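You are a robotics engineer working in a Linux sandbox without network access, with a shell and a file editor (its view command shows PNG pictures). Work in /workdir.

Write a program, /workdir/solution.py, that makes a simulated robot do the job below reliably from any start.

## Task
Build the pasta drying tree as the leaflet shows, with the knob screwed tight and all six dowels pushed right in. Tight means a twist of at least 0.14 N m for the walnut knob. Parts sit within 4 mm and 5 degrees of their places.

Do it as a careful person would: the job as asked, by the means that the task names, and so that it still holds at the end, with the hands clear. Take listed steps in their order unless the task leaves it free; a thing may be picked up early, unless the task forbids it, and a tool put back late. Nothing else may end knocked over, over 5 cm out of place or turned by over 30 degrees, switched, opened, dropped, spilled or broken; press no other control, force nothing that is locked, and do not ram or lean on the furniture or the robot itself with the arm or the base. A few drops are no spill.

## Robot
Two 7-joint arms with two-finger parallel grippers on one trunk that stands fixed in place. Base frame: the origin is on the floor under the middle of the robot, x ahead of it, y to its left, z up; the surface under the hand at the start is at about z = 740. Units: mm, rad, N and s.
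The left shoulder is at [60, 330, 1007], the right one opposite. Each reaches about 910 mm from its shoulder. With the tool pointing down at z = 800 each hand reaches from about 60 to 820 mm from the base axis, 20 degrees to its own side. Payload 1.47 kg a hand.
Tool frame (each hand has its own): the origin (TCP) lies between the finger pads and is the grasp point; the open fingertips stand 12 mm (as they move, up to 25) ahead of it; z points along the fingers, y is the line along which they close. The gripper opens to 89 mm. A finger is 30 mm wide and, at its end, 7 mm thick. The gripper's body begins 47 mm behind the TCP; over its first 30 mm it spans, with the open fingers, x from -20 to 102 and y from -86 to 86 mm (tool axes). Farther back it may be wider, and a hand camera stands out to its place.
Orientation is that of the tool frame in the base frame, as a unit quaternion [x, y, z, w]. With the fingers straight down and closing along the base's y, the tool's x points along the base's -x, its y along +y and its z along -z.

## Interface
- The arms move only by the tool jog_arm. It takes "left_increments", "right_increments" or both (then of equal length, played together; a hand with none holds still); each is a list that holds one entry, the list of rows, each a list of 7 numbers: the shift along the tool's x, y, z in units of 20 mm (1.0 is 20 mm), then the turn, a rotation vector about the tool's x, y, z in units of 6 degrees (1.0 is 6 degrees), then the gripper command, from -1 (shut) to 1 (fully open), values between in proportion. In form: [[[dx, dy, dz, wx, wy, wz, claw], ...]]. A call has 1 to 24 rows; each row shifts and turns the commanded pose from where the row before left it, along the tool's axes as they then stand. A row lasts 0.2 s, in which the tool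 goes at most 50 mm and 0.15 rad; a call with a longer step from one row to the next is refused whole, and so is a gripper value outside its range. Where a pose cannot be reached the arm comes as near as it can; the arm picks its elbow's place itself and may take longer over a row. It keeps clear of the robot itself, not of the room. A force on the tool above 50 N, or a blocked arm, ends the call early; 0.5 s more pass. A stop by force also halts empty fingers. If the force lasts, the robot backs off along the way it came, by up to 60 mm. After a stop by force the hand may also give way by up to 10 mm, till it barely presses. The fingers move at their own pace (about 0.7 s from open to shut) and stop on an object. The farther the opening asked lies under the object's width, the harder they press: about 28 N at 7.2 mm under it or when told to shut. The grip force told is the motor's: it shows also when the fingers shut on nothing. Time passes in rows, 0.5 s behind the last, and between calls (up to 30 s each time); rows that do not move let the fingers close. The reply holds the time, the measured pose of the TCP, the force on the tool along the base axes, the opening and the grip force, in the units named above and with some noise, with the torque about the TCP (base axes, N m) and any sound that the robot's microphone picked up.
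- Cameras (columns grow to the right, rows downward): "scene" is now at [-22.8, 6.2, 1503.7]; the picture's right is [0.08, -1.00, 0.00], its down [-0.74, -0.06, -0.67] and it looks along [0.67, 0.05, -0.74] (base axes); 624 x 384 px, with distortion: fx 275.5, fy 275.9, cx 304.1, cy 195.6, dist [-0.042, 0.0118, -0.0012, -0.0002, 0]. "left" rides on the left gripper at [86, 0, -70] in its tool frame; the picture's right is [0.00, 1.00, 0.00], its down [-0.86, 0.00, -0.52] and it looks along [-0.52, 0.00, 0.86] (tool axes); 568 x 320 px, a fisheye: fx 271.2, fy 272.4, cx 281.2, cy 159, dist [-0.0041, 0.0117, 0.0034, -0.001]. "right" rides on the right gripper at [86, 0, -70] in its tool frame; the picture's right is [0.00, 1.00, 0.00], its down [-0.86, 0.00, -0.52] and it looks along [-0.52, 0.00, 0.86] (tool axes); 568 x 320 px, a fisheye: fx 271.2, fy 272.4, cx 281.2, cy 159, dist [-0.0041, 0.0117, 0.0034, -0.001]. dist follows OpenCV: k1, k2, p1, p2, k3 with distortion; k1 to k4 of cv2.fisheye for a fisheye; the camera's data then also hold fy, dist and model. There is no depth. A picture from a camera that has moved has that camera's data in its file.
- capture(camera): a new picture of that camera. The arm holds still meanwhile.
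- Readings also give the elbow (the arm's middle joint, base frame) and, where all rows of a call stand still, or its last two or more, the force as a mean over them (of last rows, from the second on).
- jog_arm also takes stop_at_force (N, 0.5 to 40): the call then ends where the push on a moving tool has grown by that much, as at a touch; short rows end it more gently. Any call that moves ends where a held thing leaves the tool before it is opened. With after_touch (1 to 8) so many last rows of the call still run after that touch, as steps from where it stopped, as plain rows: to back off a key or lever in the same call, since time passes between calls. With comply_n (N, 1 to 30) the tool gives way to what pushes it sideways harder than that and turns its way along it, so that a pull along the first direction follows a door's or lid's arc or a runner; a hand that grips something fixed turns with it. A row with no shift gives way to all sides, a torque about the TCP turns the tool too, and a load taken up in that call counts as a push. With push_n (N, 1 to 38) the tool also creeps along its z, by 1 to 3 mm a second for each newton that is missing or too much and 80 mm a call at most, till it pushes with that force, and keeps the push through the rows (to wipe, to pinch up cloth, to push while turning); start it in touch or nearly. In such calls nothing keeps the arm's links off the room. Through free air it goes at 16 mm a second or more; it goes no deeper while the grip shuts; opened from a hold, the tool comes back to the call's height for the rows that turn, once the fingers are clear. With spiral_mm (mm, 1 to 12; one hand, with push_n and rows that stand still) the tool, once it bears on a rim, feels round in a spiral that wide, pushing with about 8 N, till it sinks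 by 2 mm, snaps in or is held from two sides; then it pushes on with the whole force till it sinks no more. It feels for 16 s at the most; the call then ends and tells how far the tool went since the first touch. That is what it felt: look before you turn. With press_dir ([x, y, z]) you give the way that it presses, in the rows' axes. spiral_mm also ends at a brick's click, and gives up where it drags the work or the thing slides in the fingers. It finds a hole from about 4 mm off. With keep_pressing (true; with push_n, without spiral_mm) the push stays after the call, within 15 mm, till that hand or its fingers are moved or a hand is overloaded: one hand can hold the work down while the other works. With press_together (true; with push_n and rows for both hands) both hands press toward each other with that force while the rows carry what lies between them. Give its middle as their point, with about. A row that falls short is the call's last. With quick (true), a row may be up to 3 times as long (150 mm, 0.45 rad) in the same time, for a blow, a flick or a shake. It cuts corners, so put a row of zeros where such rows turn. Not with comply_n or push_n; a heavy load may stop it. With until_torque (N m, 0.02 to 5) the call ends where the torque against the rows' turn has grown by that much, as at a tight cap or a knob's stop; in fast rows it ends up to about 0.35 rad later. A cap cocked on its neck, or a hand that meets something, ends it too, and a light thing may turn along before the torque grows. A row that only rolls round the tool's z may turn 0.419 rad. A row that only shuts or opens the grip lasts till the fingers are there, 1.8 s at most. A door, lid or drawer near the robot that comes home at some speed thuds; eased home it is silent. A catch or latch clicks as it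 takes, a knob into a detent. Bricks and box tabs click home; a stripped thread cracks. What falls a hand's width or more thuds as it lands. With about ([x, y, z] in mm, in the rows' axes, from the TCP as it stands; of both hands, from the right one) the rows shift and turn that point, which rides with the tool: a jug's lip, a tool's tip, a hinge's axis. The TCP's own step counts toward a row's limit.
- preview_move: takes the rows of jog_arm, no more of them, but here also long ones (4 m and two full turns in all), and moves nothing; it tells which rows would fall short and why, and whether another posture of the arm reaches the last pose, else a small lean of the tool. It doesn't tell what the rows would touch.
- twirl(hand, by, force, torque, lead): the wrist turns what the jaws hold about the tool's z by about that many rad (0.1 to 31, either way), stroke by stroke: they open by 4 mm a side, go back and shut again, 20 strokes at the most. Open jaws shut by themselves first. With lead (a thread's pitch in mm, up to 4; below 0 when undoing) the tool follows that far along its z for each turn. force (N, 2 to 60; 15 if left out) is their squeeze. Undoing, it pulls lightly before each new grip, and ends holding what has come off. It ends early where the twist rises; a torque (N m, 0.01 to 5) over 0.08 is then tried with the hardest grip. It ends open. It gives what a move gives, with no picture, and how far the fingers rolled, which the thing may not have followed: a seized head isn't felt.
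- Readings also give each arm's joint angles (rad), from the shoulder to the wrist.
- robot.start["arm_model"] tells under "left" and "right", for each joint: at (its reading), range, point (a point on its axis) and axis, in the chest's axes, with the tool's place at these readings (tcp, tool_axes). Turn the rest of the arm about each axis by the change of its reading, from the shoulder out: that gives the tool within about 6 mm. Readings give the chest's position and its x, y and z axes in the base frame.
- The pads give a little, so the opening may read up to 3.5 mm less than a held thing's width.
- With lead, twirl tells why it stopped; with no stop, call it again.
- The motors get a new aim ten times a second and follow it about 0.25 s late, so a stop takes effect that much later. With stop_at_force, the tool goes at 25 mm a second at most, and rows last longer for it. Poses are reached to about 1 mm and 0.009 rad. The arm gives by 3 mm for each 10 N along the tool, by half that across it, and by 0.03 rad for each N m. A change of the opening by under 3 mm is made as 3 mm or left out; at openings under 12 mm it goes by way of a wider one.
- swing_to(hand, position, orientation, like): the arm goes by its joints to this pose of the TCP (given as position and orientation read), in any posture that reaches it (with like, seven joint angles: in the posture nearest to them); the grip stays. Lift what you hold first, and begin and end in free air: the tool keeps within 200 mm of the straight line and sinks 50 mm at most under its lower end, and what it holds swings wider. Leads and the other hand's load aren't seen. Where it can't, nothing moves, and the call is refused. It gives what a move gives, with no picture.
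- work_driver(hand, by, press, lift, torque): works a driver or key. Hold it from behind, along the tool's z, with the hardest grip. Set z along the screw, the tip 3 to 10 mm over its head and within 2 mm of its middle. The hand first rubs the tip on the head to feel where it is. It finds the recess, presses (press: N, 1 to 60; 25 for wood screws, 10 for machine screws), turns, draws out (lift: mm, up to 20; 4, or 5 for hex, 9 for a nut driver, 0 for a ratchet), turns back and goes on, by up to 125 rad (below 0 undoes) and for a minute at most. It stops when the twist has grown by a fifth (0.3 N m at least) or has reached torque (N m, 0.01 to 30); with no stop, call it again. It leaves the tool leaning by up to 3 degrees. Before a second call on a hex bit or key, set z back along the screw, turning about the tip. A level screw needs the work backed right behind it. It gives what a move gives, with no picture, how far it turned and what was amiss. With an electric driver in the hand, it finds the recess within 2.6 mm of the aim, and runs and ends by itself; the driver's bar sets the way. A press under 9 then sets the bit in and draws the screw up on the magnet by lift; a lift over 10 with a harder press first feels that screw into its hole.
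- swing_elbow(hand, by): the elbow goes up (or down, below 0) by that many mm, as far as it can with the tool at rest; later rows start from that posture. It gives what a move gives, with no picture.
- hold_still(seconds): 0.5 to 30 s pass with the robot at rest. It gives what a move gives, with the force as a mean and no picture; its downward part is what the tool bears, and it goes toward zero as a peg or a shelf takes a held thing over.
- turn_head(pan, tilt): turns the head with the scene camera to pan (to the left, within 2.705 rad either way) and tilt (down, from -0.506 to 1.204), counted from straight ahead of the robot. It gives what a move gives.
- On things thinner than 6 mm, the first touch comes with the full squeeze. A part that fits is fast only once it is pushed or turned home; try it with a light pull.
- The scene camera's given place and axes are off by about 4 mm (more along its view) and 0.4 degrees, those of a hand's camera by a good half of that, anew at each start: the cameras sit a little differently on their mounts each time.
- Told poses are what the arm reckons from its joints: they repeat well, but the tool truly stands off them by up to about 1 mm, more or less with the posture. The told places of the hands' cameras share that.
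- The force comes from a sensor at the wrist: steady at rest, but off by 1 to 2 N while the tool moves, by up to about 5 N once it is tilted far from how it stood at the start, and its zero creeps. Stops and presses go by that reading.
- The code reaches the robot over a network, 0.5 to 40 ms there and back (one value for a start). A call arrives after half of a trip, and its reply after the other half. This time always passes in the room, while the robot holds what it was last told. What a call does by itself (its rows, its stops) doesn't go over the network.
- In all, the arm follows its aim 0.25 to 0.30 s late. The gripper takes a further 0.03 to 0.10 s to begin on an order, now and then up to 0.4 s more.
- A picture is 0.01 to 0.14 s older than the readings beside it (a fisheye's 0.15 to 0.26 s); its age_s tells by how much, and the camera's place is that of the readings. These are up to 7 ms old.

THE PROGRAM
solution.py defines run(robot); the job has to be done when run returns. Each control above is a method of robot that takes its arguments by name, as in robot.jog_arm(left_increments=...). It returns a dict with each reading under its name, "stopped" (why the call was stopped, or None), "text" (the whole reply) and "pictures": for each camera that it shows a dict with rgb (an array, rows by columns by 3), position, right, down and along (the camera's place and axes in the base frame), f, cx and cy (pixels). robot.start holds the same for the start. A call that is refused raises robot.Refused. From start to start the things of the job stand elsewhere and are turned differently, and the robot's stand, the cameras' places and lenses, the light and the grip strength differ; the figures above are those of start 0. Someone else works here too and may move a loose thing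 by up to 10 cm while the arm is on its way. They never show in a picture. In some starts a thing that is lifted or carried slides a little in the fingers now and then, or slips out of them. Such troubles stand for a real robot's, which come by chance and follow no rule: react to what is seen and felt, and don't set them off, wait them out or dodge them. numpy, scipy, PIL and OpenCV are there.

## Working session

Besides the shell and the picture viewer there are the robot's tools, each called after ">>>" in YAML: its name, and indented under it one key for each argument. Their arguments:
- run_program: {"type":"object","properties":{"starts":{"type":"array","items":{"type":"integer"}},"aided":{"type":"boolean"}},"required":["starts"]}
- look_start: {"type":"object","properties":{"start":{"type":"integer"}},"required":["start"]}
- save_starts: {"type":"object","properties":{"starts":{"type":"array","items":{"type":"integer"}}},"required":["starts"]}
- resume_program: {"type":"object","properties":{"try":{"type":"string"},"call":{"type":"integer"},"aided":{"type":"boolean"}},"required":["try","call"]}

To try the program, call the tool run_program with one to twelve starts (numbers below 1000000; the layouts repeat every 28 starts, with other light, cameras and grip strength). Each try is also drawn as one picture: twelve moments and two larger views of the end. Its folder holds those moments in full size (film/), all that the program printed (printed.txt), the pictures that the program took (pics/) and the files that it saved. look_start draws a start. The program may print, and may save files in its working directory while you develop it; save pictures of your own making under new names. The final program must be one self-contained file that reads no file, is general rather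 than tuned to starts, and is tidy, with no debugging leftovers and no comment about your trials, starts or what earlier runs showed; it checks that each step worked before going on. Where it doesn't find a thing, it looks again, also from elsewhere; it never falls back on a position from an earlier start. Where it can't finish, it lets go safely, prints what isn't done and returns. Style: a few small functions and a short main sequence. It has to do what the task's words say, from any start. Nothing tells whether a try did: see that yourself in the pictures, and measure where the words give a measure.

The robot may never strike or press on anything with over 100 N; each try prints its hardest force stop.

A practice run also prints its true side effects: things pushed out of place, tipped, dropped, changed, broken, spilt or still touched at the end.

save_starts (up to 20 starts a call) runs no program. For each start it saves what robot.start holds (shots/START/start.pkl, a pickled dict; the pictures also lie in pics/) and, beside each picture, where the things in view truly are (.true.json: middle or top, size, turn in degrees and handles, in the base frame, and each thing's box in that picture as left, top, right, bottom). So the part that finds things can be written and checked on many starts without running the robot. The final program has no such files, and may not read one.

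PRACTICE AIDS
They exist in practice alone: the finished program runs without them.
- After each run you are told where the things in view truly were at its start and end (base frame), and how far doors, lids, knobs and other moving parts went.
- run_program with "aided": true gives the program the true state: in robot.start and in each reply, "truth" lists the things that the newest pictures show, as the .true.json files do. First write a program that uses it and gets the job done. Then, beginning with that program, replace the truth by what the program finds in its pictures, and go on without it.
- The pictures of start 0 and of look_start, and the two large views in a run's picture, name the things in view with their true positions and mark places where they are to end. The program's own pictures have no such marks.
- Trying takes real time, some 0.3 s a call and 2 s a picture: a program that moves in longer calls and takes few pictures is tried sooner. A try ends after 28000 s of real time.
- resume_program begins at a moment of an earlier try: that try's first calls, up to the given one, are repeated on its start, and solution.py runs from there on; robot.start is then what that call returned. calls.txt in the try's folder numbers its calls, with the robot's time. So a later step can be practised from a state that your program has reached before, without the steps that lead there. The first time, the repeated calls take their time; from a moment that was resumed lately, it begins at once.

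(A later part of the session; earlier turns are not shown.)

```bash
cd /workdir && cat src/10_base.py src/20_vision.py
```

```text
"""Builds the pasta drying tree: post into foot, hub, knob, then six dowels.

Poses are 4 x 4 matrices in the base frame; lengths are in mm, angles in degrees unless they are
joint angles. A part's own z is its axis, and its own x is the normal of one of its flats.
"""
import copy
from itertools import product

import cv2
import numpy as np
from scipy.spatial.transform import Rotation

X, Y, Z = np.eye(3)
TABLE = 740.0
FOOT_RADIUS, SOCKET_TOP, SOCKET_DEPTH = 85.0, 64.0, 40.0
POST_SHOULDER, POST_TENON, POST_LENGTH = 270.0, 304.0, 316.0
HUB_FLAT, HUB_HEIGHT, KNOB_HEIGHT = 40.0, 36.0, 36.0
HOLE_HEIGHT, HOLE_SLOPE, HOLE_DEPTH = 20.0, 8.0, 26.0
DOWEL_LENGTH, DOWEL_RADIUS, REST_HEIGHT = 200.0, 5.0, 17.0
LENGTHS = {"foot": SOCKET_TOP, "post": POST_LENGTH, "hub": HUB_HEIGHT, "knob": KNOB_HEIGHT,
           "dowel": DOWEL_LENGTH, "rest": REST_HEIGHT}
OPEN = 89.0


class Trouble(Exception):
    """A step did not work out."""


# ---------------------------------------------------------------- geometry

def unit(v):
    return np.asarray(v, float) / np.linalg.norm(v)


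def pose(at=(0, 0, 0), turn=(0, 0, 0)):
    """A pose from a place and a rotation vector in degrees."""
    T = np.eye(4)
    T[:3, :3], T[:3, 3] = Rotation.from_rotvec(turn, degrees=True).as_matrix(), at
    return T


def frame(at, z, x):
    """The pose at a place with this z axis and its x axis as near to x as may be."""
    z = unit(z)
    y = unit(np.cross(z, x))
    T = pose(at)
    T[:3, :3] = np.column_stack([np.cross(y, z), y, z])
    return T


def inv(T):
    return np.linalg.inv(T)


def carry(T, points):
    return np.asarray(points, float) @ T[:3, :3].T + T[:3, 3]


def moved(T, by):
    """The pose shifted along the base axes."""
    return pose(by) @ T


def turn_of(T):
    return Rotation.from_matrix(T[:3, :3]).as_rotvec(degrees=True)


def heading(v):
    return np.degrees(np.arctan2(v[1], v[0]))


def level(angle):
    return np.array([np.cos(np.radians(angle)), np.sin(np.radians(angle)), 0])


def wrap(angle, period=360):
    return (angle + period / 2) % period - period / 2


def apart(a, b):
    """Distance over the table between two places."""
    return np.hypot(a[0] - b[0], a[1] - b[1])


def leaning(at, towards, tilt):
    """Tool pose with the fingers tilted from straight down to a heading, the camera on top."""
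    return pose(at, towards * Z) @ pose(turn=180 * X) @ pose(turn=tilt * Y)


# ---------------------------------------------------------------- shapes of the parts

def ring(sides, radius, z=0.0):
    """Corners of a regular polygon whose flats lie at this radius."""
    a = (np.arange(sides) + 0.5) * 2 * np.pi / sides
    return np.column_stack([np.cos(a), np.sin(a), 0 * a]) * radius / np.cos(np.pi / sides) + z * Z


def solid(sides, *profile):
    return np.vstack([ring(sides, radius, z) for radius, z in profile])


def hole_mouth(face):
    """Pose of a dowel hole in the hub's frame; its z points out along the dowel."""
    return pose(turn=60 * face * Z) @ pose((HUB_FLAT, 0, HOLE_HEIGHT), (90 - HOLE_SLOPE) * Y)


# Each part: convex solids, the colour channel that sets it off, and rims of dark holes.
SHAPES = {
    "foot": ([solid(240, (83, 0), (84.7, 3), (84.7, 20), (84, 22.6), (82.5, 24.8), (79.5, 26))], "blue", [ring(6, 13.1, SOCKET_TOP)]),
    "post": ([solid(6, (11, 0), (13, 2), (13, POST_SHOULDER)),
              solid(6, (9, POST_SHOULDER), (9, POST_TENON - 2), (7, POST_TENON))], "warm", []),
    "hub": ([solid(6, (39, 0), (HUB_FLAT, 1), (HUB_FLAT, 35), (39, HUB_HEIGHT))], "warm",
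            [ring(6, 9.1, HUB_HEIGHT)]
            + [carry(hole_mouth(k) @ pose(turn=HOLE_SLOPE * Y), ring(16, 5.0)) for k in range(6)]),
    "knob": ([solid(32, (13, 0), (12.5, 10)), solid(32, (16.6, 17), (16.6, 28), (13, 33), (7, 34.5))], "warm", []),
    "dowel": ([solid(24, (3.5, 0), (5, 1.5), (5, DOWEL_LENGTH - 1.5), (3.5, DOWEL_LENGTH))],
              "blue", []),
}


def kind_of(name):
    return name.split()[0]


def fingertip(width):
    """How far the fingertips stand ahead of the TCP at an opening."""
    return np.interp(width, (0, 15, 30, 45, 60, 75, OPEN), (23.3, 23.5, 23, 21.5, 19, 15.3, 10.3))


# ---------------------------------------------------------------- seeing

HAND_CAMERA = frame((86, 0, -70), (-0.517, 0, 0.856), Y)
CHANNELS = {"light": (0.33, 0.34, 0.33), "blue": (0, 0.2, 0.8), "warm": (2.2, -2, -0.2)}


class View:
    """A picture together with the pose of the camera that took it."""

    def __init__(self, picture, camera=None):
        self.lens = picture
        self.rgb = cv2.GaussianBlur(picture["rgb"].astype(np.float32), (0, 0), 0.6)
        self.camera = camera if camera is not None else frame(
            picture["position"], picture["along"], picture["right"])
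        self.clear = np.zeros(self.rgb.shape[:2], np.uint8)
        self.clear[3:-3, 3:-3] = 1

    def project(self, points):
        x, y, z = np.moveaxis(carry(inv(self.camera), points), -1, 0)
        k = self.lens["dist"]
        if self.lens["model"] == "fisheye":
            r = np.hypot(x, y) + 1e-9
            a = np.minimum(np.arctan2(r, z), 1.6)
            scale = a * np.polyval([k[3], k[2], k[1], k[0], 1], a * a) / r
            u, v = x * scale, y * scale
        else:
            x, y = x / np.maximum(z, 1), y / np.maximum(z, 1)
            r2 = np.minimum(x * x + y * y, 3)
            scale = np.polyval([k[4], k[1], k[0], 1], r2)
            u = x * scale + 2 * k[2] * x * y + k[3] * (r2 + 2 * x * x)
            v = y * scale + 2 * k[3] * x * y + k[2] * (r2 + 2 * y * y)
        return np.stack([u * self.lens["f"] + self.lens["cx"],
                         v * self.lens["fy"] + self.lens["cy"]], -1)

    def hide(self, corners):
        """Marks the pixels behind a convex body as hidden."""
        halfway = (corners[:, None] + corners).reshape(-1, 3) / 2
        hull = cv2.convexHull(self.project(halfway).round().astype(np.int32))
        cv2.fillConvexPoly(self.clear, hull, 0)
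        cv2.polylines(self.clear, [hull], True, 0, 5)

    def edges(self, points, along, bright, channel, reach):
        """Looks across model edges for a step in colour, up to reach pixels off.

        Gives where each was found, its normal, and which are in view and which were found."""
        at = self.project(points)
        t = self.project(points + 0.1 * along) - at
        t /= np.linalg.norm(t, axis=1, keepdims=True) + 1e-12
        n = t[:, ::-1] * (1, -1)
        n *= np.sign(((self.project(points + 0.1 * bright) - at) * n).sum(1, keepdims=True))
        s = np.arange(-reach - 1, reach + 1.01, 0.25)
        line = at[:, None] + s[:, None] * n[:, None]
        colours = sum(sample(self.rgb, line + k * t[:, None]) for k in (-1, 0, 1)) / 3
        steps, s = colours[:, 6:] - colours[:, :-6], s[3:-3]
        if channel == "any":
            rise = np.linalg.norm(steps, axis=2)
        else:
            rise = steps @ np.array(CHANNELS[channel])
        i = np.clip((rise * (1 - 0.5 * (s / reach) ** 2)).argmax(1), 2, len(s) - 3)
        a, b, c = (rise[np.arange(len(i)), i + k] for k in (-2, 0, 2))
        off = s[i] + 0.25 * np.clip((a - c) / np.minimum(a - 2 * b + c, -1e-6), -2, 2)
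        found = at + off[:, None] * n
        in_view = sample(self.clear, at[None], cv2.INTER_NEAREST)[0] > 0
        in_view &= sample(self.clear, found[None], cv2.INTER_NEAREST)[0] > 0
        return found, n, in_view, in_view & (b > 6) & (np.abs(off) < reach - 0.3)


def sample(image, pixels, how=cv2.INTER_CUBIC):
    pixels = np.clip(pixels, -100, 2000).astype(np.float32)
    return cv2.remap(image, pixels[..., 0], pixels[..., 1], how)


def along_edges(corners, inside, spacing):
    """Points spread round a closed outline, with its direction and the way to its inside."""
    sides = np.roll(corners, -1, 0) - corners
    lengths = np.linalg.norm(sides, axis=1)
    ends = np.cumsum(lengths)
    s = np.arange(spacing / 2, ends[-1], spacing)
    i = np.searchsorted(ends, s)
    points = corners[i] + sides[i] * (1 - (ends[i] - s) / lengths[i])[:, None]
    return points, sides[i] / lengths[i, None], (inside - points) / 10


def outline(name, eye, channel=None):
    """The edges of a part as seen from an eye given in the part's frame."""
    solids, usual, rims = SHAPES[name]
    centre = np.vstack(solids).mean(0)
    spacing = np.clip(np.linalg.norm(centre - eye) / 90, 1.5, 4)
    axis = np.clip(eye[2], solids[0][:, 2].min(), solids[-1][:, 2].max()) * Z
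    sight = inv(frame(eye, axis - eye, (0.31, 0.42, 0.85)))

    def flat(points):
        p = carry(sight, points)
        return (1000 * p[:, :2] / np.maximum(p[:, 2:], 1e-3)).astype(np.float32)

    hulls = [cv2.convexHull(flat(s), returnPoints=False)[:, 0] for s in solids]
    for corners, hull in zip(solids, hulls):
        edge = along_edges(corners[hull], corners.mean(0), spacing)
        free = np.ones(len(edge[0]), bool)
        for other, cover in zip(solids, hulls):
            if other is not corners:
                cover = flat(other[cover])
                free &= [cv2.pointPolygonTest(cover, (float(u), float(v)), True) < -2
                         for u, v in flat(edge[0])]
        if free.any():
            yield [part[free] for part in edge], channel or usual
    for rim in rims:
        facing = unit(np.cross(rim[1] - rim[0], rim[2] - rim[1])) @ unit(eye - rim[0])
        if facing > 0.3:
            points, along, inward = along_edges(rim, rim.mean(0), spacing * 0.6)
            yield (points, along, -inward), "light"


def fit(edges_from, T, views, about, leeway, reaches):
    """Moves a model from the pose T until its edges lie on those in the views.

    leeway is how far it may shift and turn along the axes of the pose about; reaches are the search
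    widths in pixels, round by round. Gives the pose and the share of its visible edges that were
    met, counted along its worst axis."""
    x, leeway, rest = np.zeros(6), np.array(leeway, float), inv(about) @ T
    model = lambda x: about @ pose(x[:3], x[3:]) @ rest
    for reach in reaches:
        now, seen, good = model(x), [], []
        for view in views:
            for (points, along, bright), channel in edges_from(carry(inv(now), view.camera[:3, 3])):
                found, normal, visible, sharp = view.edges(
                    carry(now, points), along @ now[:3, :3].T, bright @ now[:3, :3].T, channel, reach)
                seen.append((view, points[visible], found[visible], normal[visible]))
                good.extend(sharp[visible])
        if sum(good) < 12:
            return T, 0.0

        def misses(now):
            return np.concatenate([((view.project(carry(now, points)) - found) * normal).sum(1)
                                   for view, points, found, normal in seen])

        miss = misses(now)
        slope = np.column_stack([(misses(model(x + d)) - miss) / 0.01 for d in 0.01 * np.eye(6)])
        step = np.zeros(6)
        for spread in max(reach, 3) * np.array([1, 0.5, 0.3, 0.2, 0.2, 0.2]):
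            weight = np.array(good) / (1 + ((miss + slope @ step) / spread) ** 2) ** 2 / (1 + spread ** 2)
            step = -np.linalg.solve(slope.T * weight @ slope + np.diag(leeway ** -2),
                                    slope.T * weight @ miss + x / leeway ** 2)
        x = x + step
    miss = misses(model(x))
    nudges = [pose(0.1 * X), pose(0.1 * Y), pose(0.1 * Z), pose(turn=0.2 * Z)]
    pulls = np.column_stack([misses(model(x) @ nudge) - miss for nudge in nudges]) ** 2 + 1e-7
    return model(x), (np.array(good) / (1 + miss ** 4) @ pulls / pulls.sum(0)).min()


def fit_part(name, T, views, about, leeway, channel=None):
    return fit(lambda eye: outline(kind_of(name), eye, channel), T, views, about, leeway, (12, 8, 5, 3, 3, 2, 2, 2))


def finger_edges(width):
    """The outline of the open finger pads as the hand's own camera sees it."""
    tip, y = fingertip(width), width / 2
    lines = [((15.5, y + 2.7, tip), (15.5, y + 5.2, tip), Z, 6),
             ((15.5, y + 7, tip - 1.5), (15.5, y + 7, tip - 13), Y, 8),
             ((12, y - 1.04, tip - 0.5), (-12, y - 0.76, tip - 0.5), -Y, 12),
             ((-15, y, tip - 4), (-15, y, tip - 30), -Y, 12)]
    rows = [np.array([p, unit(np.subtract(b, a)), out]) * (1, side, 1)
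            for side in (1, -1) for a, b, out, n in lines for p in np.linspace(a, b, n)]
    return [(np.swapaxes(rows, 0, 1), "light")]


def band(a, low, high):
    return (a >= low) & (a <= high)


def bar(u, v, length, low, high):
    return (np.abs(u) < length / 2) & band(np.abs(v), low, high)


# For each thing: the height of its map, its size, its possible headings and its patches of colour.
PATTERNS = {
    "foot": (26, 110, [0], lambda u, v: {"pale": band(np.hypot(u, v), 58, 78), "beech": np.hypot(u, v) < 28,
                                         "not pale": band(np.hypot(u, v), 92, 104)}),
    "hub": (22, 76, [0], lambda u, v: {"beech": band(np.hypot(u, v), 16, 36),
                                       "paint": band(np.hypot(u, v), 58, 72)}),
    "knob": (20, 40, [0], lambda u, v: {"walnut": np.hypot(u, v) < 13, "paint": band(np.hypot(u, v), 27, 38)}),
    "post": (15, 170, range(0, 180, 3), lambda u, v: {
        "beech": bar(u, v, 300, 0, 9), "paint": bar(u, v, 340, 22, 34)}),
    "dowel": (10, 120, range(0, 180, 2), lambda u, v: {
        "pale": bar(u, v, 200, 0, 3), "not pale": bar(u, v, 240, 0, 14) & ~bar(u, v, 210, 0, 9)}),
    "rest": (17, 170, range(0, 180, 2), lambda u, v: {
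        "pale": bar(u, v, 200, 0, 110) & (np.abs(v % 40 - 20) < 3),
        "not pale": bar(u, v, 240, 0, 125) & ((np.abs(v % 40 - 20) > 12) | (np.abs(u) > 105))}),
    "leaflet": (0, 230, range(-30, 31, 2), lambda u, v: {
        "pale": bar(v, u - 20, 410, 0, 20), "paint": bar(v, u + 15, 410, 0, 15)}),
}


class Plan:
    """A view redrawn as a map of one level over the table, sorted into kinds of surface."""

    CELL = 2.5
    GRID = np.stack(np.meshgrid(np.arange(250, 1100, CELL), np.arange(-760, 760, CELL), [TABLE],
                                indexing="ij"), -1)[:, :, 0]

    def __init__(self, view, height):
        pixels = view.project(self.GRID + height * Z)
        rgb = np.log(np.maximum(sample(view.rgb, pixels, cv2.INTER_LINEAR), 4))
        self.seen = (sample(view.clear, pixels, cv2.INTER_NEAREST) > 0) & (rgb.max(2) > np.log(12))
        tint = rgb[..., ::2] - rgb[..., 1:2]
        middle = tint[self.seen & band(self.GRID[..., 0], 450, 850) & (np.abs(self.GRID[..., 1]) < 600)]
        if len(middle) < 500:
            raise Trouble("the table is not in view")
        green = np.median(middle[middle[:, 0] <= np.percentile(middle[:, 0], 30)], 0)
        red, blue = np.moveaxis(tint - green, 2, 0)
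        bare = (self.seen & (np.abs(red) < 0.1) & (np.abs(blue) < 0.12)).astype(np.float32)
        nearby = lambda a: cv2.blur(a, (71, 71))
        usual = np.median(rgb[bare > 0, 1])
        light = rgb[..., 1] - (nearby(bare * rgb[..., 1]) + 0.01 * usual) / (nearby(bare) + 0.01)
        pale = (light + blue > 0.15) & (red > 0.06)
        self.kinds = {
            "paint": (bare > 0) | ((red < 0.28) & (blue < -0.03) & (np.abs(light - 0.1) < 0.25)),
            "beech": (red - blue > 0.55) & (red > 0.25) & (light > -0.45),
            "walnut": (red > 0.3) & (light < -0.25),
            "pale": pale, "not pale": ~pale}

    def table_top(self):
        """The outline of the table."""
        paint = cv2.morphologyEx((self.kinds["paint"] & self.seen).astype(np.uint8), cv2.MORPH_OPEN, np.ones((5, 5)))
        _, labels, sizes, _ = cv2.connectedComponentsWithStats(paint)
        return cv2.convexHull(self.GRID[labels == 1 + sizes[1:, -1].argmax(), :2].astype(np.float32))

    def share(self, kind, patch):
        """For each cell, the share of a patch round it that shows this kind of surface."""
        shown = np.where(self.seen, self.kinds[kind], 0.4).astype(np.float32)
        return cv2.filter2D(shown, -1, (patch / patch.sum()).astype(np.float32), borderType=cv2.BORDER_CONSTANT)


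def sightings(kind, view, count=1):
    """The best matches of a thing's pattern in a view, as score, place and heading."""
    height, size, headings, patches = PATTERNS[kind]
    plan = Plan(view, height)
    half = size // plan.CELL
    x, y = np.mgrid[-half:half + 1, -half:half + 1] * plan.CELL
    best, turned = np.zeros((2, *plan.seen.shape))
    for angle in headings:
        c, s, _ = level(angle)
        score = np.prod([plan.share(*patch) for patch in patches(c * x + s * y, c * y - s * x).items()], 0)
        turned[score > best] = angle
        best = np.maximum(best, score)
    found = []
    for _ in range(count):
        cell = np.unravel_index(best.argmax(), best.shape)
        found.append((best[cell], plan.GRID[cell], turned[cell]))
        u, v, _ = np.moveaxis(carry(inv(pose(plan.GRID[cell], turned[cell] * Z)), plan.GRID), -1, 0)
        best[bar(u, v, 2 * size, 0, size if len(headings) == 1 else 15)] = 0
    return found
```

```bash
cd /workdir && cat src/30_motion.py src/40_bench.py
```

```text
# ---------------------------------------------------------------- moving

def beads(a, b, radius):
    """Balls (x, y, z, radius) strung from a to b."""
    count = int(np.linalg.norm(np.subtract(b, a)) / max(radius, 12)) + 2
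    return np.column_stack([np.linspace(a, b, count), np.full(count, radius)])


def placed(T, balls):
    """Balls carried by a pose, or by each of a stack of poses."""
    centres = balls[:, :3] @ np.swapaxes(T[..., :3, :3], -1, -2) + T[..., None, :3, 3]
    return np.concatenate([centres, np.broadcast_to(balls[:, 3:], centres[..., :1].shape)], -1)


BULK = {
    "foot": np.vstack([(0, 0, 42, 36), *[(*p, 20) for p in ring(16, 66, 8)], *[(*p, 22) for p in ring(8, 38, 4)]]),
    "post": beads(10 * Z, 305 * Z, 16),
    "hub": np.array([(*p, 23) for p in ring(6, 23, 18)]),
    "knob": np.array([(0, 0, 19, 19)]),
    "dowel": beads(0 * Z, DOWEL_LENGTH * Z, 6),
    "rest": np.vstack([beads((-100, v, REST_HEIGHT), (100, v, REST_HEIGHT), 6) for v in range(-100, 101, 40)]),
}


def hand_bulk(width):
    """The gripper and its camera as balls in the tool frame."""
    y, tip = width / 2, fingertip(width)
    finger = np.array([(9, y + 4, tip - 6, 6), (-9, y + 4, tip - 6, 6), (9, y + 4, tip - 18, 7),
                       (-9, y + 4, tip - 18, 7), (0, y + 8, tip - 36, 16), (0, y + 17, tip - 56, 21),
                       (0, 42, -80, 28)])
    return np.vstack([finger, finger * (1, -1, 1, 1), beads((0, 0, -90), (0, 0, -200), 44),
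                      (86, 0, -76, 27), (62, 0, -112, 24), (-55, 0, -110, 24)])


class Arm:
    """The kinematics of one arm. Postures come in stacks, one row of joint angles each."""

    REST = np.array([0, 0, 0, 1.8, 0, 0.6, 0])
    STIFF = np.array([0.3, 0.3, 1, 0.3, 0.3, 0.1, 0.1])

    def __init__(self, start, side):
        model = start["arm_model"][side]
        chest = np.array(start["chest position"])
        self.zero, (self.low, self.high) = np.array(model["at"]), np.transpose(model["range"])
        self.home = frame(chest + model["tcp"], model["tool_axes"][2], model["tool_axes"][0])
        self.lines, self.twists = np.zeros((7, 4, 2)), np.zeros((7, 4, 4))
        for i, (point, axis) in enumerate(zip(chest + model["point"], map(unit, model["axis"]))):
            self.lines[i] = np.column_stack([(*point, 1), (*axis, 0)])
            self.twists[i, :3] = np.column_stack([np.cross(np.eye(3), axis), np.cross(point, axis)])
        self.shoulder = self.lines[0, :3, 0]

    def chain(self, q):
        """Tool poses, with a point on each joint's axis and that axis."""
        T, lines = np.eye(4), []
        for angle, twist, line in zip((q - self.zero).T[..., None, None], self.twists, self.lines):
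            T = T @ (np.eye(4) + np.sin(angle) * twist + (1 - np.cos(angle)) * (twist @ twist))
            lines.append(T @ line)
        lines = np.stack(lines, 1)
        return T @ self.home, lines[..., :3, 0], lines[..., :3, 1]

    def solve(self, goals, q, relax=25):
        """Postures for tool poses, from first guesses; also tells which reach them."""
        for k in range(relax + 8):
            T, points, axes = self.chain(q)
            turn = Rotation.from_matrix(goals[..., :3, :3] @ np.swapaxes(T[:, :3, :3], 1, 2))
            miss = np.hstack([(goals[..., :3, 3] - T[:, :3, 3]) / 300, turn.as_rotvec()])[..., None]
            Jt = np.concatenate([np.cross(axes, T[:, None, :3, 3] - points) / 300, axes], 2)
            J = np.swapaxes(Jt, 1, 2)
            ease = ((self.REST - q) * self.STIFF * (0.3 if k < relax else 0))[..., None]
            damping = np.eye(6) * (1e-2 if k < relax else 3e-4)
            step = (Jt @ np.linalg.solve(J @ Jt + damping, miss - J @ ease) + ease)[..., 0]
            step /= np.maximum(1, np.abs(step).max(1, keepdims=True) / 0.4)
            q = np.clip(q + step, self.low + 0.15, self.high - 0.15)
        return q, np.linalg.norm(miss, axis=(1, 2)) < 0.002

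    def guesses(self, goal):
        q = np.tile(self.REST, (6, 1))
        q[:, 0] = np.radians(heading(goal[:3, 3] - self.shoulder)) * self.lines[0, 2, 1]
        q[:, 4], q[:, 5] = (-1.2, 0, 1.2) * 2, np.repeat((0.8, -0.6), 3)
        q[:, 6] = -q[:, 4]
        return q

    def strain(self, q):
        """Grows as a posture nears a joint's stop, a stretched elbow or a straight wrist."""
        to_stop = np.minimum(q - self.low, self.high - q)
        return (4 * np.maximum(0, 0.6 - to_stop).sum(1) + 3 * np.maximum(0, 1.1 - q[:, 3])
                + 2 * np.maximum(0, 0.3 - np.abs(q[:, 5])) + 0.1 * np.abs(q[:, 2::2]).sum(1))

    def bulk(self, q, carried):
        """The arm and what it carries as balls."""
        T, points, _ = self.chain(q)
        links = [points[:, a] + t * (points[:, b] - points[:, a]) for a, b, t in
                 [(1, 3, 0.6), (1, 3, 1), (3, 5, 0.25), (3, 5, 0.5), (3, 5, 0.75), (3, 5, 1), (5, 6, 1)]]
        radii = np.broadcast_to(np.array([75, 75, 65, 60, 60, 58, 52])[:, None], (len(q), 7, 1))
        return np.concatenate([np.concatenate([np.stack(links, 1), radii], 2), placed(T, carried)], 1)


class Hand(Arm):
    """One arm of the robot with its gripper and camera."""

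    def __init__(self, bench, side):
        super().__init__(bench.robot.start, side)
        self.bench, self.side, self.claw = bench, side, 1.0
        self.mount, self.trust = HAND_CAMERA, 0.0
        self.load, self.grasp = None, None

    def read(self, name):
        return np.array(self.bench.reply[f"{self.side}_{name}"])

    @property
    def tool(self):
        T = pose(self.read("position"))
        T[:3, :3] = Rotation.from_quat(self.read("orientation")).as_matrix()
        return T

    @property
    def width(self):
        return float(self.read("gripper_width"))

    def carried(self, width=None):
        balls = hand_bulk(self.width if width is None else width)
        return np.vstack([balls, placed(self.grasp, BULK[kind_of(self.load)])]) if self.load else balls

    def jog(self, rows, **options):
        """Plays rows of shifts (mm) and turns (degrees) in the tool's axes."""
        rows = [[*map(float, np.divide(row, (20, 20, 20, 6, 6, 6))), self.claw] for row in rows]
        for i in range(0, len(rows), 24):
            reply = self.bench.call("jog_arm", **{f"{self.side}_increments": [rows[i:i + 24]]}, **options)
            if reply["stopped"]:
                return False
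        return True

    def go(self, goal, step=20.0, exact=False, **options):
        """Moves the tool straight to a pose; False if it was stopped on the way."""
        for tolerance in (0.2, 1.0)[:1 + exact]:
            way = inv(self.tool) @ goal
            shift, turn = way[:3, 3], turn_of(way)
            size = max(np.linalg.norm(shift), 3 * np.linalg.norm(turn))
            if size < tolerance:
                break
            n = int(size / step) + 1
            rows = [[*(pose(turn=-turn * i / n)[:3, :3] @ shift / n), *(turn / n)] for i in range(n)]
            if not self.jog(rows + [np.zeros(6)] * 3, **options):
                return False
        return True

    def grip(self, width):
        self.claw = float(np.clip(2 * width / OPEN - 1, -1, 1))
        self.jog([np.zeros(6)])
        self.bench.call("hold_still", seconds=0.5)
        return self.width

    def open(self):
        if self.width < OPEN - 2:
            self.grip(OPEN)

    def choose(self, plans, width=None, spare=(), costs=0):
        """Of several plans, each a row of tool poses, takes the easiest that is free all along.

        The things in spare may be touched after the first pose. Gives the plan's number and its
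        first posture, or None."""
        plans = np.array(plans)
        q = np.vstack([np.vstack([self.guesses(plan[0]), self.read("joint angles")]) for plan in plans])
        cost = np.repeat(costs + np.zeros(len(plans)), 7)
        for i, goals in enumerate(np.repeat(plans, 7, 0).swapaxes(0, 1)):
            q, reached = self.solve(goals, q, relax=0 if i else 35)
            first = q if i == 0 else first
            gap = self.bench.gap(self, self.bulk(q, self.carried(width)), spare if i else ())
            cost += (self.strain(q) + np.maximum(0, 1 - gap / 25)) / plans.shape[1]
            cost[~reached | (gap < (0 if i else 6))] = np.inf
        cost += 0.08 * np.abs(first - self.read("joint angles")).sum(1)
        return (cost.argmin() // 7, first[cost.argmin()]) if np.isfinite(cost.min()) else None

    def route(self, goal):
        """Postures to pass through on a free way to a goal posture."""
        start, carried = self.read("joint angles"), self.carried()
        gap = lambda q: self.bench.gap(self, self.bulk(q, carried))
        ends = gap(np.array([start, goal]))

        def free(a, b):
            q = np.linspace(a, b, int(np.abs(b - a).max() / 0.03) + 2)
            need = np.min([end - 2 + 60 * np.abs(q - at).max(1) for end, at in zip(ends, (start, goal))], 0)
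            return bool((gap(q) > np.minimum(need, 25)).all())

        if free(start, goal):
            return [goal]
        random = np.random.default_rng(0)
        stops = start + random.random((500, 1)) * (goal - start)
        stops += random.normal(size=stops.shape) * random.uniform(0.1, 0.7, (500, 1))
        stops = np.clip(stops, self.low + 0.15, self.high - 0.15)
        stops = sorted(stops[gap(stops) > 35], key=lambda q: np.abs(q - start).sum() + np.abs(q - goal).sum())
        outward, inward = [], []
        for q in stops:
            leaves, arrives = free(start, q), free(q, goal)
            if leaves and arrives:
                return [q, goal]
            pairs = [(q, b) for b in inward[:8]] if leaves else [(a, q) for a in outward[:8]] if arrives else []
            for a, b in pairs:
                if free(a, b):
                    return [a, b, goal]
            outward += [q] * leaves
            inward += [q] * arrives
        raise Trouble(f"the {self.side} hand has no free way")

    def travel(self, plans, **options):
        """Takes the arm to the start of the best plan and gives that plan's number."""
        choice = self.choose(plans, **options)
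        if choice is None:
            raise Trouble(f"the {self.side} hand cannot get there")
        for stop in self.route(choice[1]):
            start = self.read("joint angles")
            for q in np.linspace(start, stop, int(np.abs(stop - start).max() / 0.7) + 2)[1:]:
                T = self.chain(q[None])[0][0]
                reply = self.bench.call(
                    "swing_to", hand=self.side, position=T[:3, 3].tolist(), like=q.tolist(),
                    orientation=Rotation.from_matrix(T[:3, :3]).as_quat().tolist())
                if reply["stopped"]:
                    raise Trouble(f"the {self.side} arm was stopped: {reply['stopped']}")
        self.bench.call("hold_still", seconds=0.6)
        return choice[0]

    def park(self):
        side = np.sign(self.shoulder[1])
        self.travel([[leaning((330, side * 620, 1080), side * 45, 30)]])

    def look(self):
        """Takes a picture. Open fingers in it show how the camera sits on its mount."""
        picture = self.bench.robot.capture(camera=self.side)["pictures"][self.side]
        if self.width > OPEN - 1 and self.trust < 0.97:
            T, share = fit(lambda eye: finger_edges(self.width), np.eye(4), [View(picture, HAND_CAMERA)],
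                           np.eye(4), (2, 2, 3, 0.2, 0.2, 0.2), (14, 8, 4, 2, 2))
            if share > self.trust:
                self.mount, self.trust = inv(T) @ HAND_CAMERA, share
        return self.bench.masked(View(picture, self.tool @ self.mount))


# ---------------------------------------------------------------- the things on the table

class Bench:
    """The robot's hands, and where the things on its table are believed to be."""

    def __init__(self, robot):
        self.robot, self.reply = robot, robot.start
        self.left, self.right = Hand(self, "left"), Hand(self, "right")
        self.parts, self.built, self.top = {}, ["foot"], None
        self.leaflet = pose((760, 0, TABLE))

    def call(self, control, **arguments):
        self.reply = getattr(self.robot, control)(**arguments)
        return self.reply

    def inside(self, place):
        """How far a place lies within the table's edge."""
        return cv2.pointPolygonTest(self.top, (float(place[0]), float(place[1])), True)

    def gap(self, hand, balls, spare=()):
        """For each set of balls, the least distance to the room, the parts and the other arm."""
        other = self.left if hand is self.right else self.right
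        things = np.vstack([other.bulk(other.read("joint angles")[None], other.carried())[0]]
                           + [placed(T, BULK[kind_of(name)]) for name, T in self.parts.items()
                              if name not in (*spare, hand.load, other.load)])
        centres, radii = balls[..., :3], balls[..., 3]
        squares = (centres ** 2).sum(-1)[..., None] - 2 * centres @ things[:, :3].T + (things[:, :3] ** 2).sum(1)
        u, v, w = np.moveaxis(carry(inv(self.leaflet), centres), -1, 0)
        gaps = [(np.sqrt(np.abs(squares)) - things[:, 3]).min(-1), w + 6,
                np.max([0.34 * w - 0.94 * u, np.abs(v) - 220, w - 275], 0),
                np.maximum(800 - np.abs(centres[..., 1]), w - 200)]
        return (np.min(gaps, 0) - radii).min(-1)

    def masked(self, view):
        """The view with the fingers of both hands marked as hidden."""
        for hand in (self.left, self.right):
            y, tip = hand.width / 2, fingertip(hand.width)
            pad = product((-16, 16), (y - 1, y + 8), (tip, tip - 40))
            link = [*product((-16, 16), (y + 3, y + 17), (tip - 26, tip - 42)),
                    *product((-20, 20), (12, 55), (-75, -60))]
            for corners, side in product((list(pad), link), (1, -1)):
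                view.hide(carry(hand.tool, np.multiply(corners, (1, side, 1))))
        return view

    def cleared(self, view, name):
        """A copy of the view in which held parts, and those built on top of this one, are hidden."""
        view = copy.deepcopy(view)
        above = self.built[self.built.index(name) + 1:] if name in self.built else []
        held = [(hand.load, hand.tool @ hand.grasp) for hand in (self.left, self.right) if hand.load]
        for other, T in held + [(other, self.parts[other]) for other in above]:
            for corners in SHAPES[kind_of(other)][0]:
                view.hide(carry(T, corners))
        return view

    def survey(self):
        """Parks both arms and finds the table, the tree and the loose parts with the head's camera."""
        names = ["foot", "rest"] + [name for name in ("post", "hub", "knob") if name not in self.built]
        if "dowel" in self.parts:
            names = ["foot", "dowel"]
        for hand in (self.left, self.right):
            hand.park()
        for pan, tilt in ((0, 0.85), (0.25, 0.75), (-0.25, 0.95)):
            self.call("turn_head", pan=pan, tilt=tilt)
            view = self.cleared(View(self.robot.capture(camera="scene")["pictures"]["scene"]), "foot")
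            if self.top is None:
                self.top = Plan(view, 0).table_top()
                _, place, angle = sightings("leaflet", view)[0]
                self.leaflet = pose(place, angle * Z)
            for name in list(names):
                score, place, angle = sightings(name, view)[0]
                if score < (0.3 if name == "foot" and "post" in self.built else 0.52):
                    continue
                names.remove(name)
                if name != "foot" or "post" not in self.built:
                    self.parts[name] = resting(name, place, angle)[0]
                elif apart(place, self.parts[name][:3, 3]) > 30:
                    self.move(name, moved(self.parts[name], place - self.parts[name][:3, 3]))
            if not names:
                return
        raise Trouble("not found: " + ", ".join(names))

    def find(self, name, view):
        """Measures a part that rests on the table or in the tree; False if the view does not show it."""
        def fitted(T):
            rise = 1.5 if name == "dowel" else 0.3
            return fit_part(name, T, [view], pose(middle(name, T)), (15, 15, rise, 0.05, 0.05, 15))

        def merit(result):
            return result[1] - min(0.25, apart(middle(name, result[0]), middle(name, believed)) / 150)

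        believed, view = self.parts[name], self.cleared(view, name)
        T, share = fitted(believed)
        if share < 0.9:
            if name in self.built[1:]:
                guesses = [believed @ pose(8 * level(90 * k), turn * Z) for k in range(4) for turn in (-15, 15)]
            else:
                guesses = [T for _, place, angle in sightings(kind_of(name), view, 2)
                           for T in resting(kind_of(name), place, angle)]
            T, share = max([(T, share), *map(fitted, guesses)], key=merit)
        if share > 0.55:
            self.move(name, T)
        return share > 0.55

    def build(self, name, T):
        self.parts[name] = T
        self.built.append(name)

    def move(self, name, T):
        """Notes a part's new pose; a part of the tree takes the others along."""
        change = T @ inv(self.parts[name])
        for other in self.built if name in self.built else [name]:
            self.parts[other] = change @ self.parts[other]


def middle(name, T):
    return carry(T, LENGTHS[kind_of(name)] / 2 * Z)


def resting(kind, place, angle):
    """The poses in which a part may rest at a place where its pattern was seen."""
    lying = {"post": [(13, -1), (13, 1)], "dowel": [(REST_HEIGHT, -1), (DOWEL_RADIUS, -1)]}
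    if kind in lying:
        return [frame(place + height * Z, way * level(angle), Z) @ pose(-LENGTHS[kind] / 2 * Z)
                for height, way in lying[kind]]
    return [pose(place, (angle + turn) * Z) for turn in (0, 20, 40)]
```

```bash
cd /workdir && cat src/50_handling.py src/60_steps.py
```

```text
# ---------------------------------------------------------------- handling parts

# For each part: the opening to come with, and the range of the opening once it is held.
OPENINGS = {"post": (50, 23, 31), "hub": (OPEN, 75, 82), "knob": (60, 28, 36), "dowel": (30, 5, 11.5)}
IN_FINGERS = (4, 0.5, 4, 0.5, 4, 0.5)


def grasps(name, T):
    """The tool poses that can take a resting part, each with a cost."""
    if name == "post":
        return [(T @ leaning((14.6, 0, 100), 180, 75), 0)]
    if name == "hub":
        return [(T @ leaning(28 * Z, 30 + 60 * k, tilt), abs(tilt - 50) / 20)
                for k in range(6) for tilt in (35, 50, 60)]
    if name == "knob":
        return [(leaning(T[:3, 3] + (33 - tilt / 10) * Z, towards, tilt), 10 * tilt)
                for towards in range(-90, 91, 30) for tilt in (0, 35)]
    found = []
    for way, roll in product((1, -1), (0, 10, -10, 20, -20, 30, -30)):
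        axis = frame(middle(name, T), Z, way * T[:3, 2]) @ pose(-30 * X, roll * X)
        corners = np.array(list(product((-15, 15), (-19, 19), [23.5])))
        lowest = carry(axis @ leaning((0, 0, 0), 0, 55), corners)[:, 2].min()
        rise = (max(axis[2, 3] - 10.5, TABLE + 1) - lowest) / np.cos(np.radians(roll))
        found.append((axis @ leaning(rise * Z, 0, 55), abs(roll) / 12))
    return found


def backed(T, by=60):
    """A tool pose drawn back and up from T."""
    return moved(T, by * (0.7 * Z - T[:3, 2]))


def change(name, before, after):
    """How far a part has moved, in mm, with a degree counted as one."""
    return max(np.linalg.norm(middle(name, after) - middle(name, before)),
               np.linalg.norm(turn_of(inv(before) @ after)) if name != "knob" else 0)


def pick_up(hand, name):
    """Takes a part off the table, checking its place up to the moment the fingers close."""
    bench, (opening, least, most) = hand.bench, OPENINGS[kind_of(name)]
    for _ in range(6):
        believed = bench.parts[name]
        options, costs = zip(*grasps(name, believed))
        hand.open()
        grasp = options[hand.travel([[backed(G), G, moved(G, 70 * Z)] for G in options],
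                                    spare=[name, "rest"], costs=costs, width=opening)]
        start = hand.tool
        if not bench.find(name, hand.look()):
            raise Trouble(f"the {name} is not where it was")
        if change(name, believed, bench.parts[name]) > 8:
            continue
        shift = pose(middle(name, bench.parts[name]) - middle(name, believed))
        grasp = (shift if name == "knob" else bench.parts[name] @ inv(believed)) @ grasp
        hand.grip(opening)
        hand.go(backed(grasp, 25))
        believed = bench.parts[name]
        if (hand.go(grasp, exact=True, stop_at_force=7) and bench.find(name, hand.look())
                and change(name, believed, bench.parts[name]) < 2.5):
            break
        hand.go(start)
    else:
        raise Trouble(f"the {name} does not stay in place")
    if not least < hand.grip(0) < most:
        raise Trouble(f"the fingers missed the {name}")
    hand.load, hand.grasp = name, inv(hand.tool) @ bench.parts[name]
    if name == "dowel" and hand.grasp[2, 2] > 0:
        hand.grasp = hand.grasp @ pose(DOWEL_LENGTH * Z, 180 * X)
    hand.go(moved(hand.tool, 70 * Z), step=12)
    check_load(hand, [hand.look()])


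def check_load(hand, views):
    """Measures how the held part sits in the fingers."""
    name = hand.load
    if hand.width < OPENINGS[kind_of(name)][1]:
        raise Trouble(f"the {name} has left the fingers")
    T, share = max((fit_part(name, hand.tool @ hand.grasp, views, hand.tool, IN_FINGERS, channel)
                    for channel in (None, "any")), key=lambda result: result[1])
    if share < 0.4:
        raise Trouble(f"the {name} has shifted in the fingers")
    hand.grasp = inv(hand.tool) @ T


def let_go(hand, back=60):
    """Opens the fingers round a part that stands by itself, and draws back."""
    if hand.load:
        hand.bench.parts[hand.load] = hand.tool @ hand.grasp
    hand.load = None
    hand.grip(min(hand.width + 22, OPEN))
    hand.go(backed(hand.tool, back))


def put_down(hand):
    """Lays the held part on a free spot of the table."""
    bench, name = hand.bench, hand.load
    others = np.vstack([placed(T, BULK[kind_of(other)]) for other, T in bench.parts.items() if other != name])
    plans, costs = [], []
    for x, y, angle in product(range(440, 720, 70), range(-100, 500, 70), range(0, 360, 60)):
        place = np.array([x, y * np.sign(hand.shoulder[1]), TABLE])
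        T = resting(name, place, angle + 30)[-1]
        balls = placed(T, BULK[name])
        room = np.linalg.norm(balls[:, None, :2] - others[:, :2], axis=2).min()
        if room > 90 and min(map(bench.inside, balls)) > 70:
            G = min((T @ pose(turn=turn * Z) @ inv(hand.grasp) for turn in range(0, 360, 10 if name in ("post", "dowel") else 360)),
                    key=lambda G: abs(G[2, 1]) + G[2, 2])
            plans.append([moved(G, 60 * Z), moved(G, 12 * Z)])
            costs.append(apart(place, hand.tool[:3, 3]) / 400 - min(room, 200) / 200)
    order = np.argsort(costs)[:40]
    hand.travel([plans[i] for i in order], costs=np.take(costs, order))
    hand.go(moved(hand.tool, -40 * Z), stop_at_force=5)
    press(hand, -Z, 2, rows=12)
    let_go(hand)


def press(hand, way, force, rows=10, **options):
    """Pushes the tool along a direction with a force."""
    hand.jog([np.zeros(6)] * rows, push_n=force, press_dir=(way @ hand.tool[:3, :3]).tolist(), **options)


# ---------------------------------------------------------------- the steps

# For each part: what it sits on, how high, how deep it goes on, and from where its seat is seen.
SEATS = {"post": ("foot", SOCKET_TOP - SOCKET_DEPTH, SOCKET_DEPTH, (-70, 125, 40)),
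         "hub": ("post", POST_SHOULDER, POST_LENGTH - POST_SHOULDER, (-105, 30, 5)),
         "knob": ("hub", HUB_HEIGHT, 10, (-62, 0, 45))}


def hold_over(hand, name):
    """Brings the held part just over its seat, lined up by the hand's camera. Gives the seat's pose."""
    bench, (below, height, depth, viewpoint) = hand.bench, SEATS[name]
    tool = lambda seat, up: bench.parts[below] @ pose(up * Z) @ seat @ inv(hand.grasp)
    for _ in range(4):
        seats = [pose(height * Z, turn * Z) for turn in range(0, 360, 30 if name == "knob" else 60)] * 2
        plans = []
        for i, seat in enumerate(seats):
            T = tool(seat, 0)
            aside = np.multiply(viewpoint, (1, 1 if i < len(seats) / 2 else -1, 1))
            plans.append([moved(T, carry(frame((0, 0, 0), Z, T[:3, 0] + T[:3, 2]), aside)), tool(seat, depth + 20), T])
        seat = seats[hand.travel(plans, spare=bench.built)]
        view, believed = hand.look(), bench.parts[below]
        check_load(hand, [view])
        if not bench.find(below, view):
            raise Trouble(f"the {below} is not where it was")
        if change(below, believed, bench.parts[below]) < 12:
            break
    hand.go(moved(hand.tool, max(0, tool(seat, depth + 20)[2, 3] - hand.tool[2, 3]) * Z))
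    hand.go(tool(seat, depth + 20))
    check_load(hand, [hand.look()])
    hand.go(tool(seat, depth + 4), step=8, exact=True)
    return bench.parts[below] @ seat


def push_on(bench, name):
    """Fits the post into the foot, or the hub onto the post."""
    hand = bench.right
    pick_up(hand, name)
    for _ in range(3):
        seat = hold_over(hand, name)
        over = hand.tool
        press(hand, -Z, 20, spiral_mm=4)
        bench.call("hold_still", seconds=0.6)
        print("SEAT", name, (inv(seat) @ hand.tool @ hand.grasp)[:3, 3], turn_of(inv(seat) @ hand.tool @ hand.grasp))
        if (inv(seat) @ hand.tool @ hand.grasp)[2, 3] < 2.5:
            let_go(hand)
            return bench.build(name, seat)
        hand.go(moved(hand.tool, (over[2, 3] + 15 - hand.tool[2, 3]) * Z), step=8)
    raise Trouble(f"the {name} does not go home")


def slide_tree(bench):
    """Slides the foot to where the right hand can work on it from above, holding the post low down."""
    hand, post = bench.left, bench.parts["post"]
    spot = next(np.array([x, -190, 0]) for x in range(500, 700, 5) if bench.inside((x, -190)) > FOOT_RADIUS + 30)
    if apart(spot, post[:3, 3]) < 30:
        return
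    way = (spot - post[:3, 3]) * (1, 1, 0)
    shifts = [pose(spot, turn * Z) @ pose(way - spot) for turn in (0, 20, -20, 40, -40)]
    options = [(leaning(70 * Z, towards, 72) @ pose(-8 * Z), shift)
               for towards in range(30, 390, 60) for shift in shifts]
    plans = [[post @ G @ pose(-90 * Z), post @ G, shift @ post @ G, shift @ post @ G @ pose(-90 * Z)]
             for G, shift in options]
    hand.grip(70)
    grasp, shift = options[hand.travel(plans, spare=bench.built)]
    if not (hand.go(post @ grasp, exact=True, stop_at_force=7) and 22 < hand.grip(0) < 31):
        raise Trouble("the fingers missed the post")
    hand.go(shift @ post @ grasp, step=8)
    bench.move("post", hand.tool @ inv(grasp))
    hand.grip(70)
    hand.go(hand.tool @ pose(-90 * Z))
    hand.park()


def screw_knob(bench):
    """Takes the knob from straight above, sets it on the stud and turns it tight."""
    hand = bench.right
    pick_up(hand, "knob")
    if hand.grasp[2, 2] > -0.99:
        put_down(hand)
        pick_up(hand, "knob")
    hand.go(moved(hand.tool, 60 * Z))
    hand.park()
    slide_tree(bench)
    seat = hold_over(hand, "knob")
    height = lambda: (inv(seat) @ hand.tool @ hand.grasp)[2, 3]
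    press(hand, -Z, 6)
    print("SEAT knob", (inv(seat) @ hand.tool @ hand.grasp)[:3, 3])
    if height() > 8:
        press(hand, -Z, 8, spiral_mm=3)
    if height() > 8:
        hand.go(moved(hand.tool, 30 * Z))
        raise Trouble("the knob does not find the stud")
    for _ in range(8):
        reply = bench.call("twirl", hand="right", by=10, force=15, torque=0.22, lead=1.0)
        print("SEAT knob", (inv(seat) @ hand.tool @ hand.grasp)[:3, 3])
        if reply["stopped"]:
            break
        hand.claw = 2 * hand.width / OPEN - 1
        hand.go(leaning((*seat[:2, 3], hand.tool[2, 3]), heading(hand.tool[:3, 0]), 0))
    let_go(hand)
    bench.build("knob", seat)


def hold_hub(bench, face):
    """Takes the hub by its top edge and turns the tree till a hole faces the left arm."""
    hand, hub = bench.right, bench.parts["hub"]
    facing = heading(bench.left.shoulder - hub[:3, 3]) - 20
    angle = wrap(facing - heading(hub[:3, 0]) - 60 * face)
    turn, beyond = pose(turn=angle * Z), pose(turn=(angle + 7 * np.sign(angle)) * Z)
    grips = [leaning((HUB_HEIGHT + 6) * Z, 60 * face + side, 0) for side in (30, -30)]
    hand.open()
    grip = grips[hand.travel([[hub @ G @ pose(-50 * Z), hub @ G, hub @ turn @ G] for G in grips], spare=bench.built)]
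    if not bench.find("hub", hand.look()):
        raise Trouble("the hub is not where it was")
    hub = bench.parts["hub"]
    if not (hand.go(hub @ grip @ pose(-10 * Z), exact=True, stop_at_force=6)
            and hand.go(hub @ grip, stop_at_force=6) and 76 < hand.grip(0) < 83):
        raise Trouble("the fingers missed the hub")
    hand.go(hub @ beyond @ grip, step=12)
    hand.jog([(0, 0, 0, 0, 0, 3.5 * np.sign(angle))] * 2 + [np.zeros(6)] * 3)
    bench.move("hub", hand.tool @ inv(grip))
    if not bench.find("hub", hand.look()):
        raise Trouble("the hub is not where it was")


def look_at_hub(hand):
    """A hand's view with its camera pose trimmed so that the hub shows where it is believed to be."""
    view, hub = hand.look(), hand.bench.parts["hub"]
    T, share = fit_part("hub", hub, [hand.bench.cleared(view, "hub")], view.camera, (1.5, 1.5, 1.5, 0.3, 0.3, 0.3))
    if share > 0.5:
        view.camera = hub @ inv(T) @ view.camera
    return view


def start_dowel(bench, face):
    """Lines the held dowel up with a hole, by both hands' cameras, and pushes it in as far as the grip can."""
    hand, mouth, steady = bench.left, bench.parts["hub"] @ hole_mouth(face), bench.right.tool
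    tool = lambda roll, out: mouth @ pose(out * Z, roll * Z) @ inv(hand.grasp)
    depth = lambda: -(inv(bench.right.tool @ inv(steady) @ mouth) @ hand.tool @ hand.grasp)[2, 3]
    rolls = [roll for roll in range(0, 360, 10) if abs(tool(roll, 0)[2, 1]) < 0.3 and tool(roll, 0)[2, 2] < -0.4]
    roll = rolls[hand.travel([[tool(roll, out) for out in (50, 8, -HOLE_DEPTH)] for roll in rolls], spare=bench.built,
                             costs=[abs(tool(roll, 0)[2, 1]) for roll in rolls])]
    check_load(hand, [hand.look()])
    for _ in range(3):
        for out in (20, 7):
            hand.go(tool(roll, out), stop_at_force=5)
            check_load(hand, [look_at_hub(hand), look_at_hub(bench.right)])
        hand.go(tool(roll, 3), exact=True, stop_at_force=4)
        if not hand.go(tool(roll, -6), stop_at_force=4):
            press(hand, -mouth[:3, 2], 8, spiral_mm=3)
        print("SEAT started", round(depth(), 1))
        if depth() > 4:
            hand.go(moved(hand.tool, (depth() - HOLE_DEPTH - 24) * mouth[:3, 2]), step=4)
            print("SEAT pushed", round(depth(), 1), hand.read("wrist_force") @ mouth[:3, :3])
            press(hand, -mouth[:3, 2], 1, rows=12)
            print("SEAT eased", round(depth(), 1))
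            return let_go(hand)
    hand.go(tool(roll, 40))
    raise Trouble("the dowel does not find its hole")


def dowel_depth(bench, face):
    """Measures how deep a dowel sits in the hub."""
    view, mouth = look_at_hub(bench.left), bench.parts["hub"] @ hole_mouth(face)
    view.hide(carry(bench.parts["hub"], SHAPES["hub"][0][0]))
    T, share = max((fit_part("dowel", mouth @ pose(-depth * Z), [view], mouth, (0.3, 0.3, 10, 1, 1, 0.1), channel)
                    for depth in (HOLE_DEPTH, 17, 9) for channel in (None, "any")), key=lambda result: result[1])
    print("SEAT seen", -(inv(mouth) @ T)[2, 3].round(1), round(share, 2))
    return -(inv(mouth) @ T)[2, 3] if share > 0.4 else 0


def push_home(bench, face):
    """Pushes on a dowel's end with the tips of the shut fingers."""
    hand, mouth = bench.left, bench.parts["hub"] @ hole_mouth(face)
    end = mouth @ pose((DOWEL_LENGTH + fingertip(0) + 8) * Z)
    hand.grip(0)
    hand.travel([[G, G @ pose(50 * Z)] for G in
                 (end @ pose(turn=roll * Z) @ pose(turn=180 * Y) for roll in range(-90, 91, 30))], spare=bench.built)
    hand.go(hand.tool @ pose(40 * Z), stop_at_force=3)
    press(hand, -mouth[:3, 2], 32, rows=15)
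    press(hand, -mouth[:3, 2], 1, rows=12)
    hand.go(hand.tool @ pose(-30 * Z))
    hand.grip(40)
    hand.travel([[backed(frame(carry(mouth, 104 * Z), -mouth[:3, 2], Z) @ pose(turn=-35 * Y), 60 + 5 * k)] for k in range(4)])


def fit_dowel(bench, slot, face):
    name, rest = f"dowel {face}", bench.parts["rest"]
    if name not in bench.built:
        if "dowel" not in bench.parts:
            across = rest[:3, 1] * np.sign(rest[0, 1])
            bench.parts["dowel"] = resting("dowel", rest[:3, 3] + (40 * slot - 100) * across, heading(rest[:3, 0]))[0]
        pick_up(bench.left, "dowel")
        hold_hub(bench, face)
        start_dowel(bench, face)
        del bench.parts["dowel"]
        bench.build(name, bench.parts["hub"] @ hole_mouth(face) @ pose(-HOLE_DEPTH * Z))
    if dowel_depth(bench, face) < HOLE_DEPTH - 1.5:
        push_home(bench, face)
        if dowel_depth(bench, face) < HOLE_DEPTH - 2.5:
            raise Trouble("the dowel does not go home")
    bench.right.grip(OPEN)
    bench.right.go(moved(bench.right.tool, 50 * Z))


def regroup(bench):
    """Empties both hands and looks over the table again."""
    for hand in (bench.left, bench.right):
        if hand.load and hand.width > OPENINGS[hand.load][1]:
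            put_down(hand)
        else:
            hand.load = None
            let_go(hand)
    bench.survey()


def insist(bench, step, *arguments):
    for attempt in range(4):
        try:
            if attempt:
                regroup(bench)
            return step(bench, *arguments)
        except (Trouble, bench.robot.Refused) as trouble:
            print(f"Setback: {trouble}")
    raise Trouble("too many setbacks")


def run(robot):
    bench = Bench(robot)
    insist(bench, Bench.survey)
    insist(bench, push_on, "post")
    insist(bench, push_on, "hub")
    insist(bench, screw_knob)
    hub = bench.parts["hub"]
    first = round((heading(bench.left.shoulder - hub[:3, 3]) - 20 - heading(hub[:3, 0])) / 60)
    for slot in range(6):
        insist(bench, fit_dowel, slot, (first + slot) % 6)
    bench.left.park()
    bench.right.park()
```

```bash
cd /workdir && ls runs | tail -5; R=$(ls runs | grep '018.*start2$'); echo $R; grep -n "== STEP" runs/$R/log.txt; 
```

```text
015_start2
016_start2
017_start2
018_start2
018_start23
018_start2
1:0 == STEP 0 survey
15:13 == STEP 1 push_on post
77:58 == STEP 2 push_on hub
136:97 == STEP 3 screw_knob
217:156 == STEP 4 fit_dowel 0 0
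317:208 == STEP 5 fit_dowel 1 1
```

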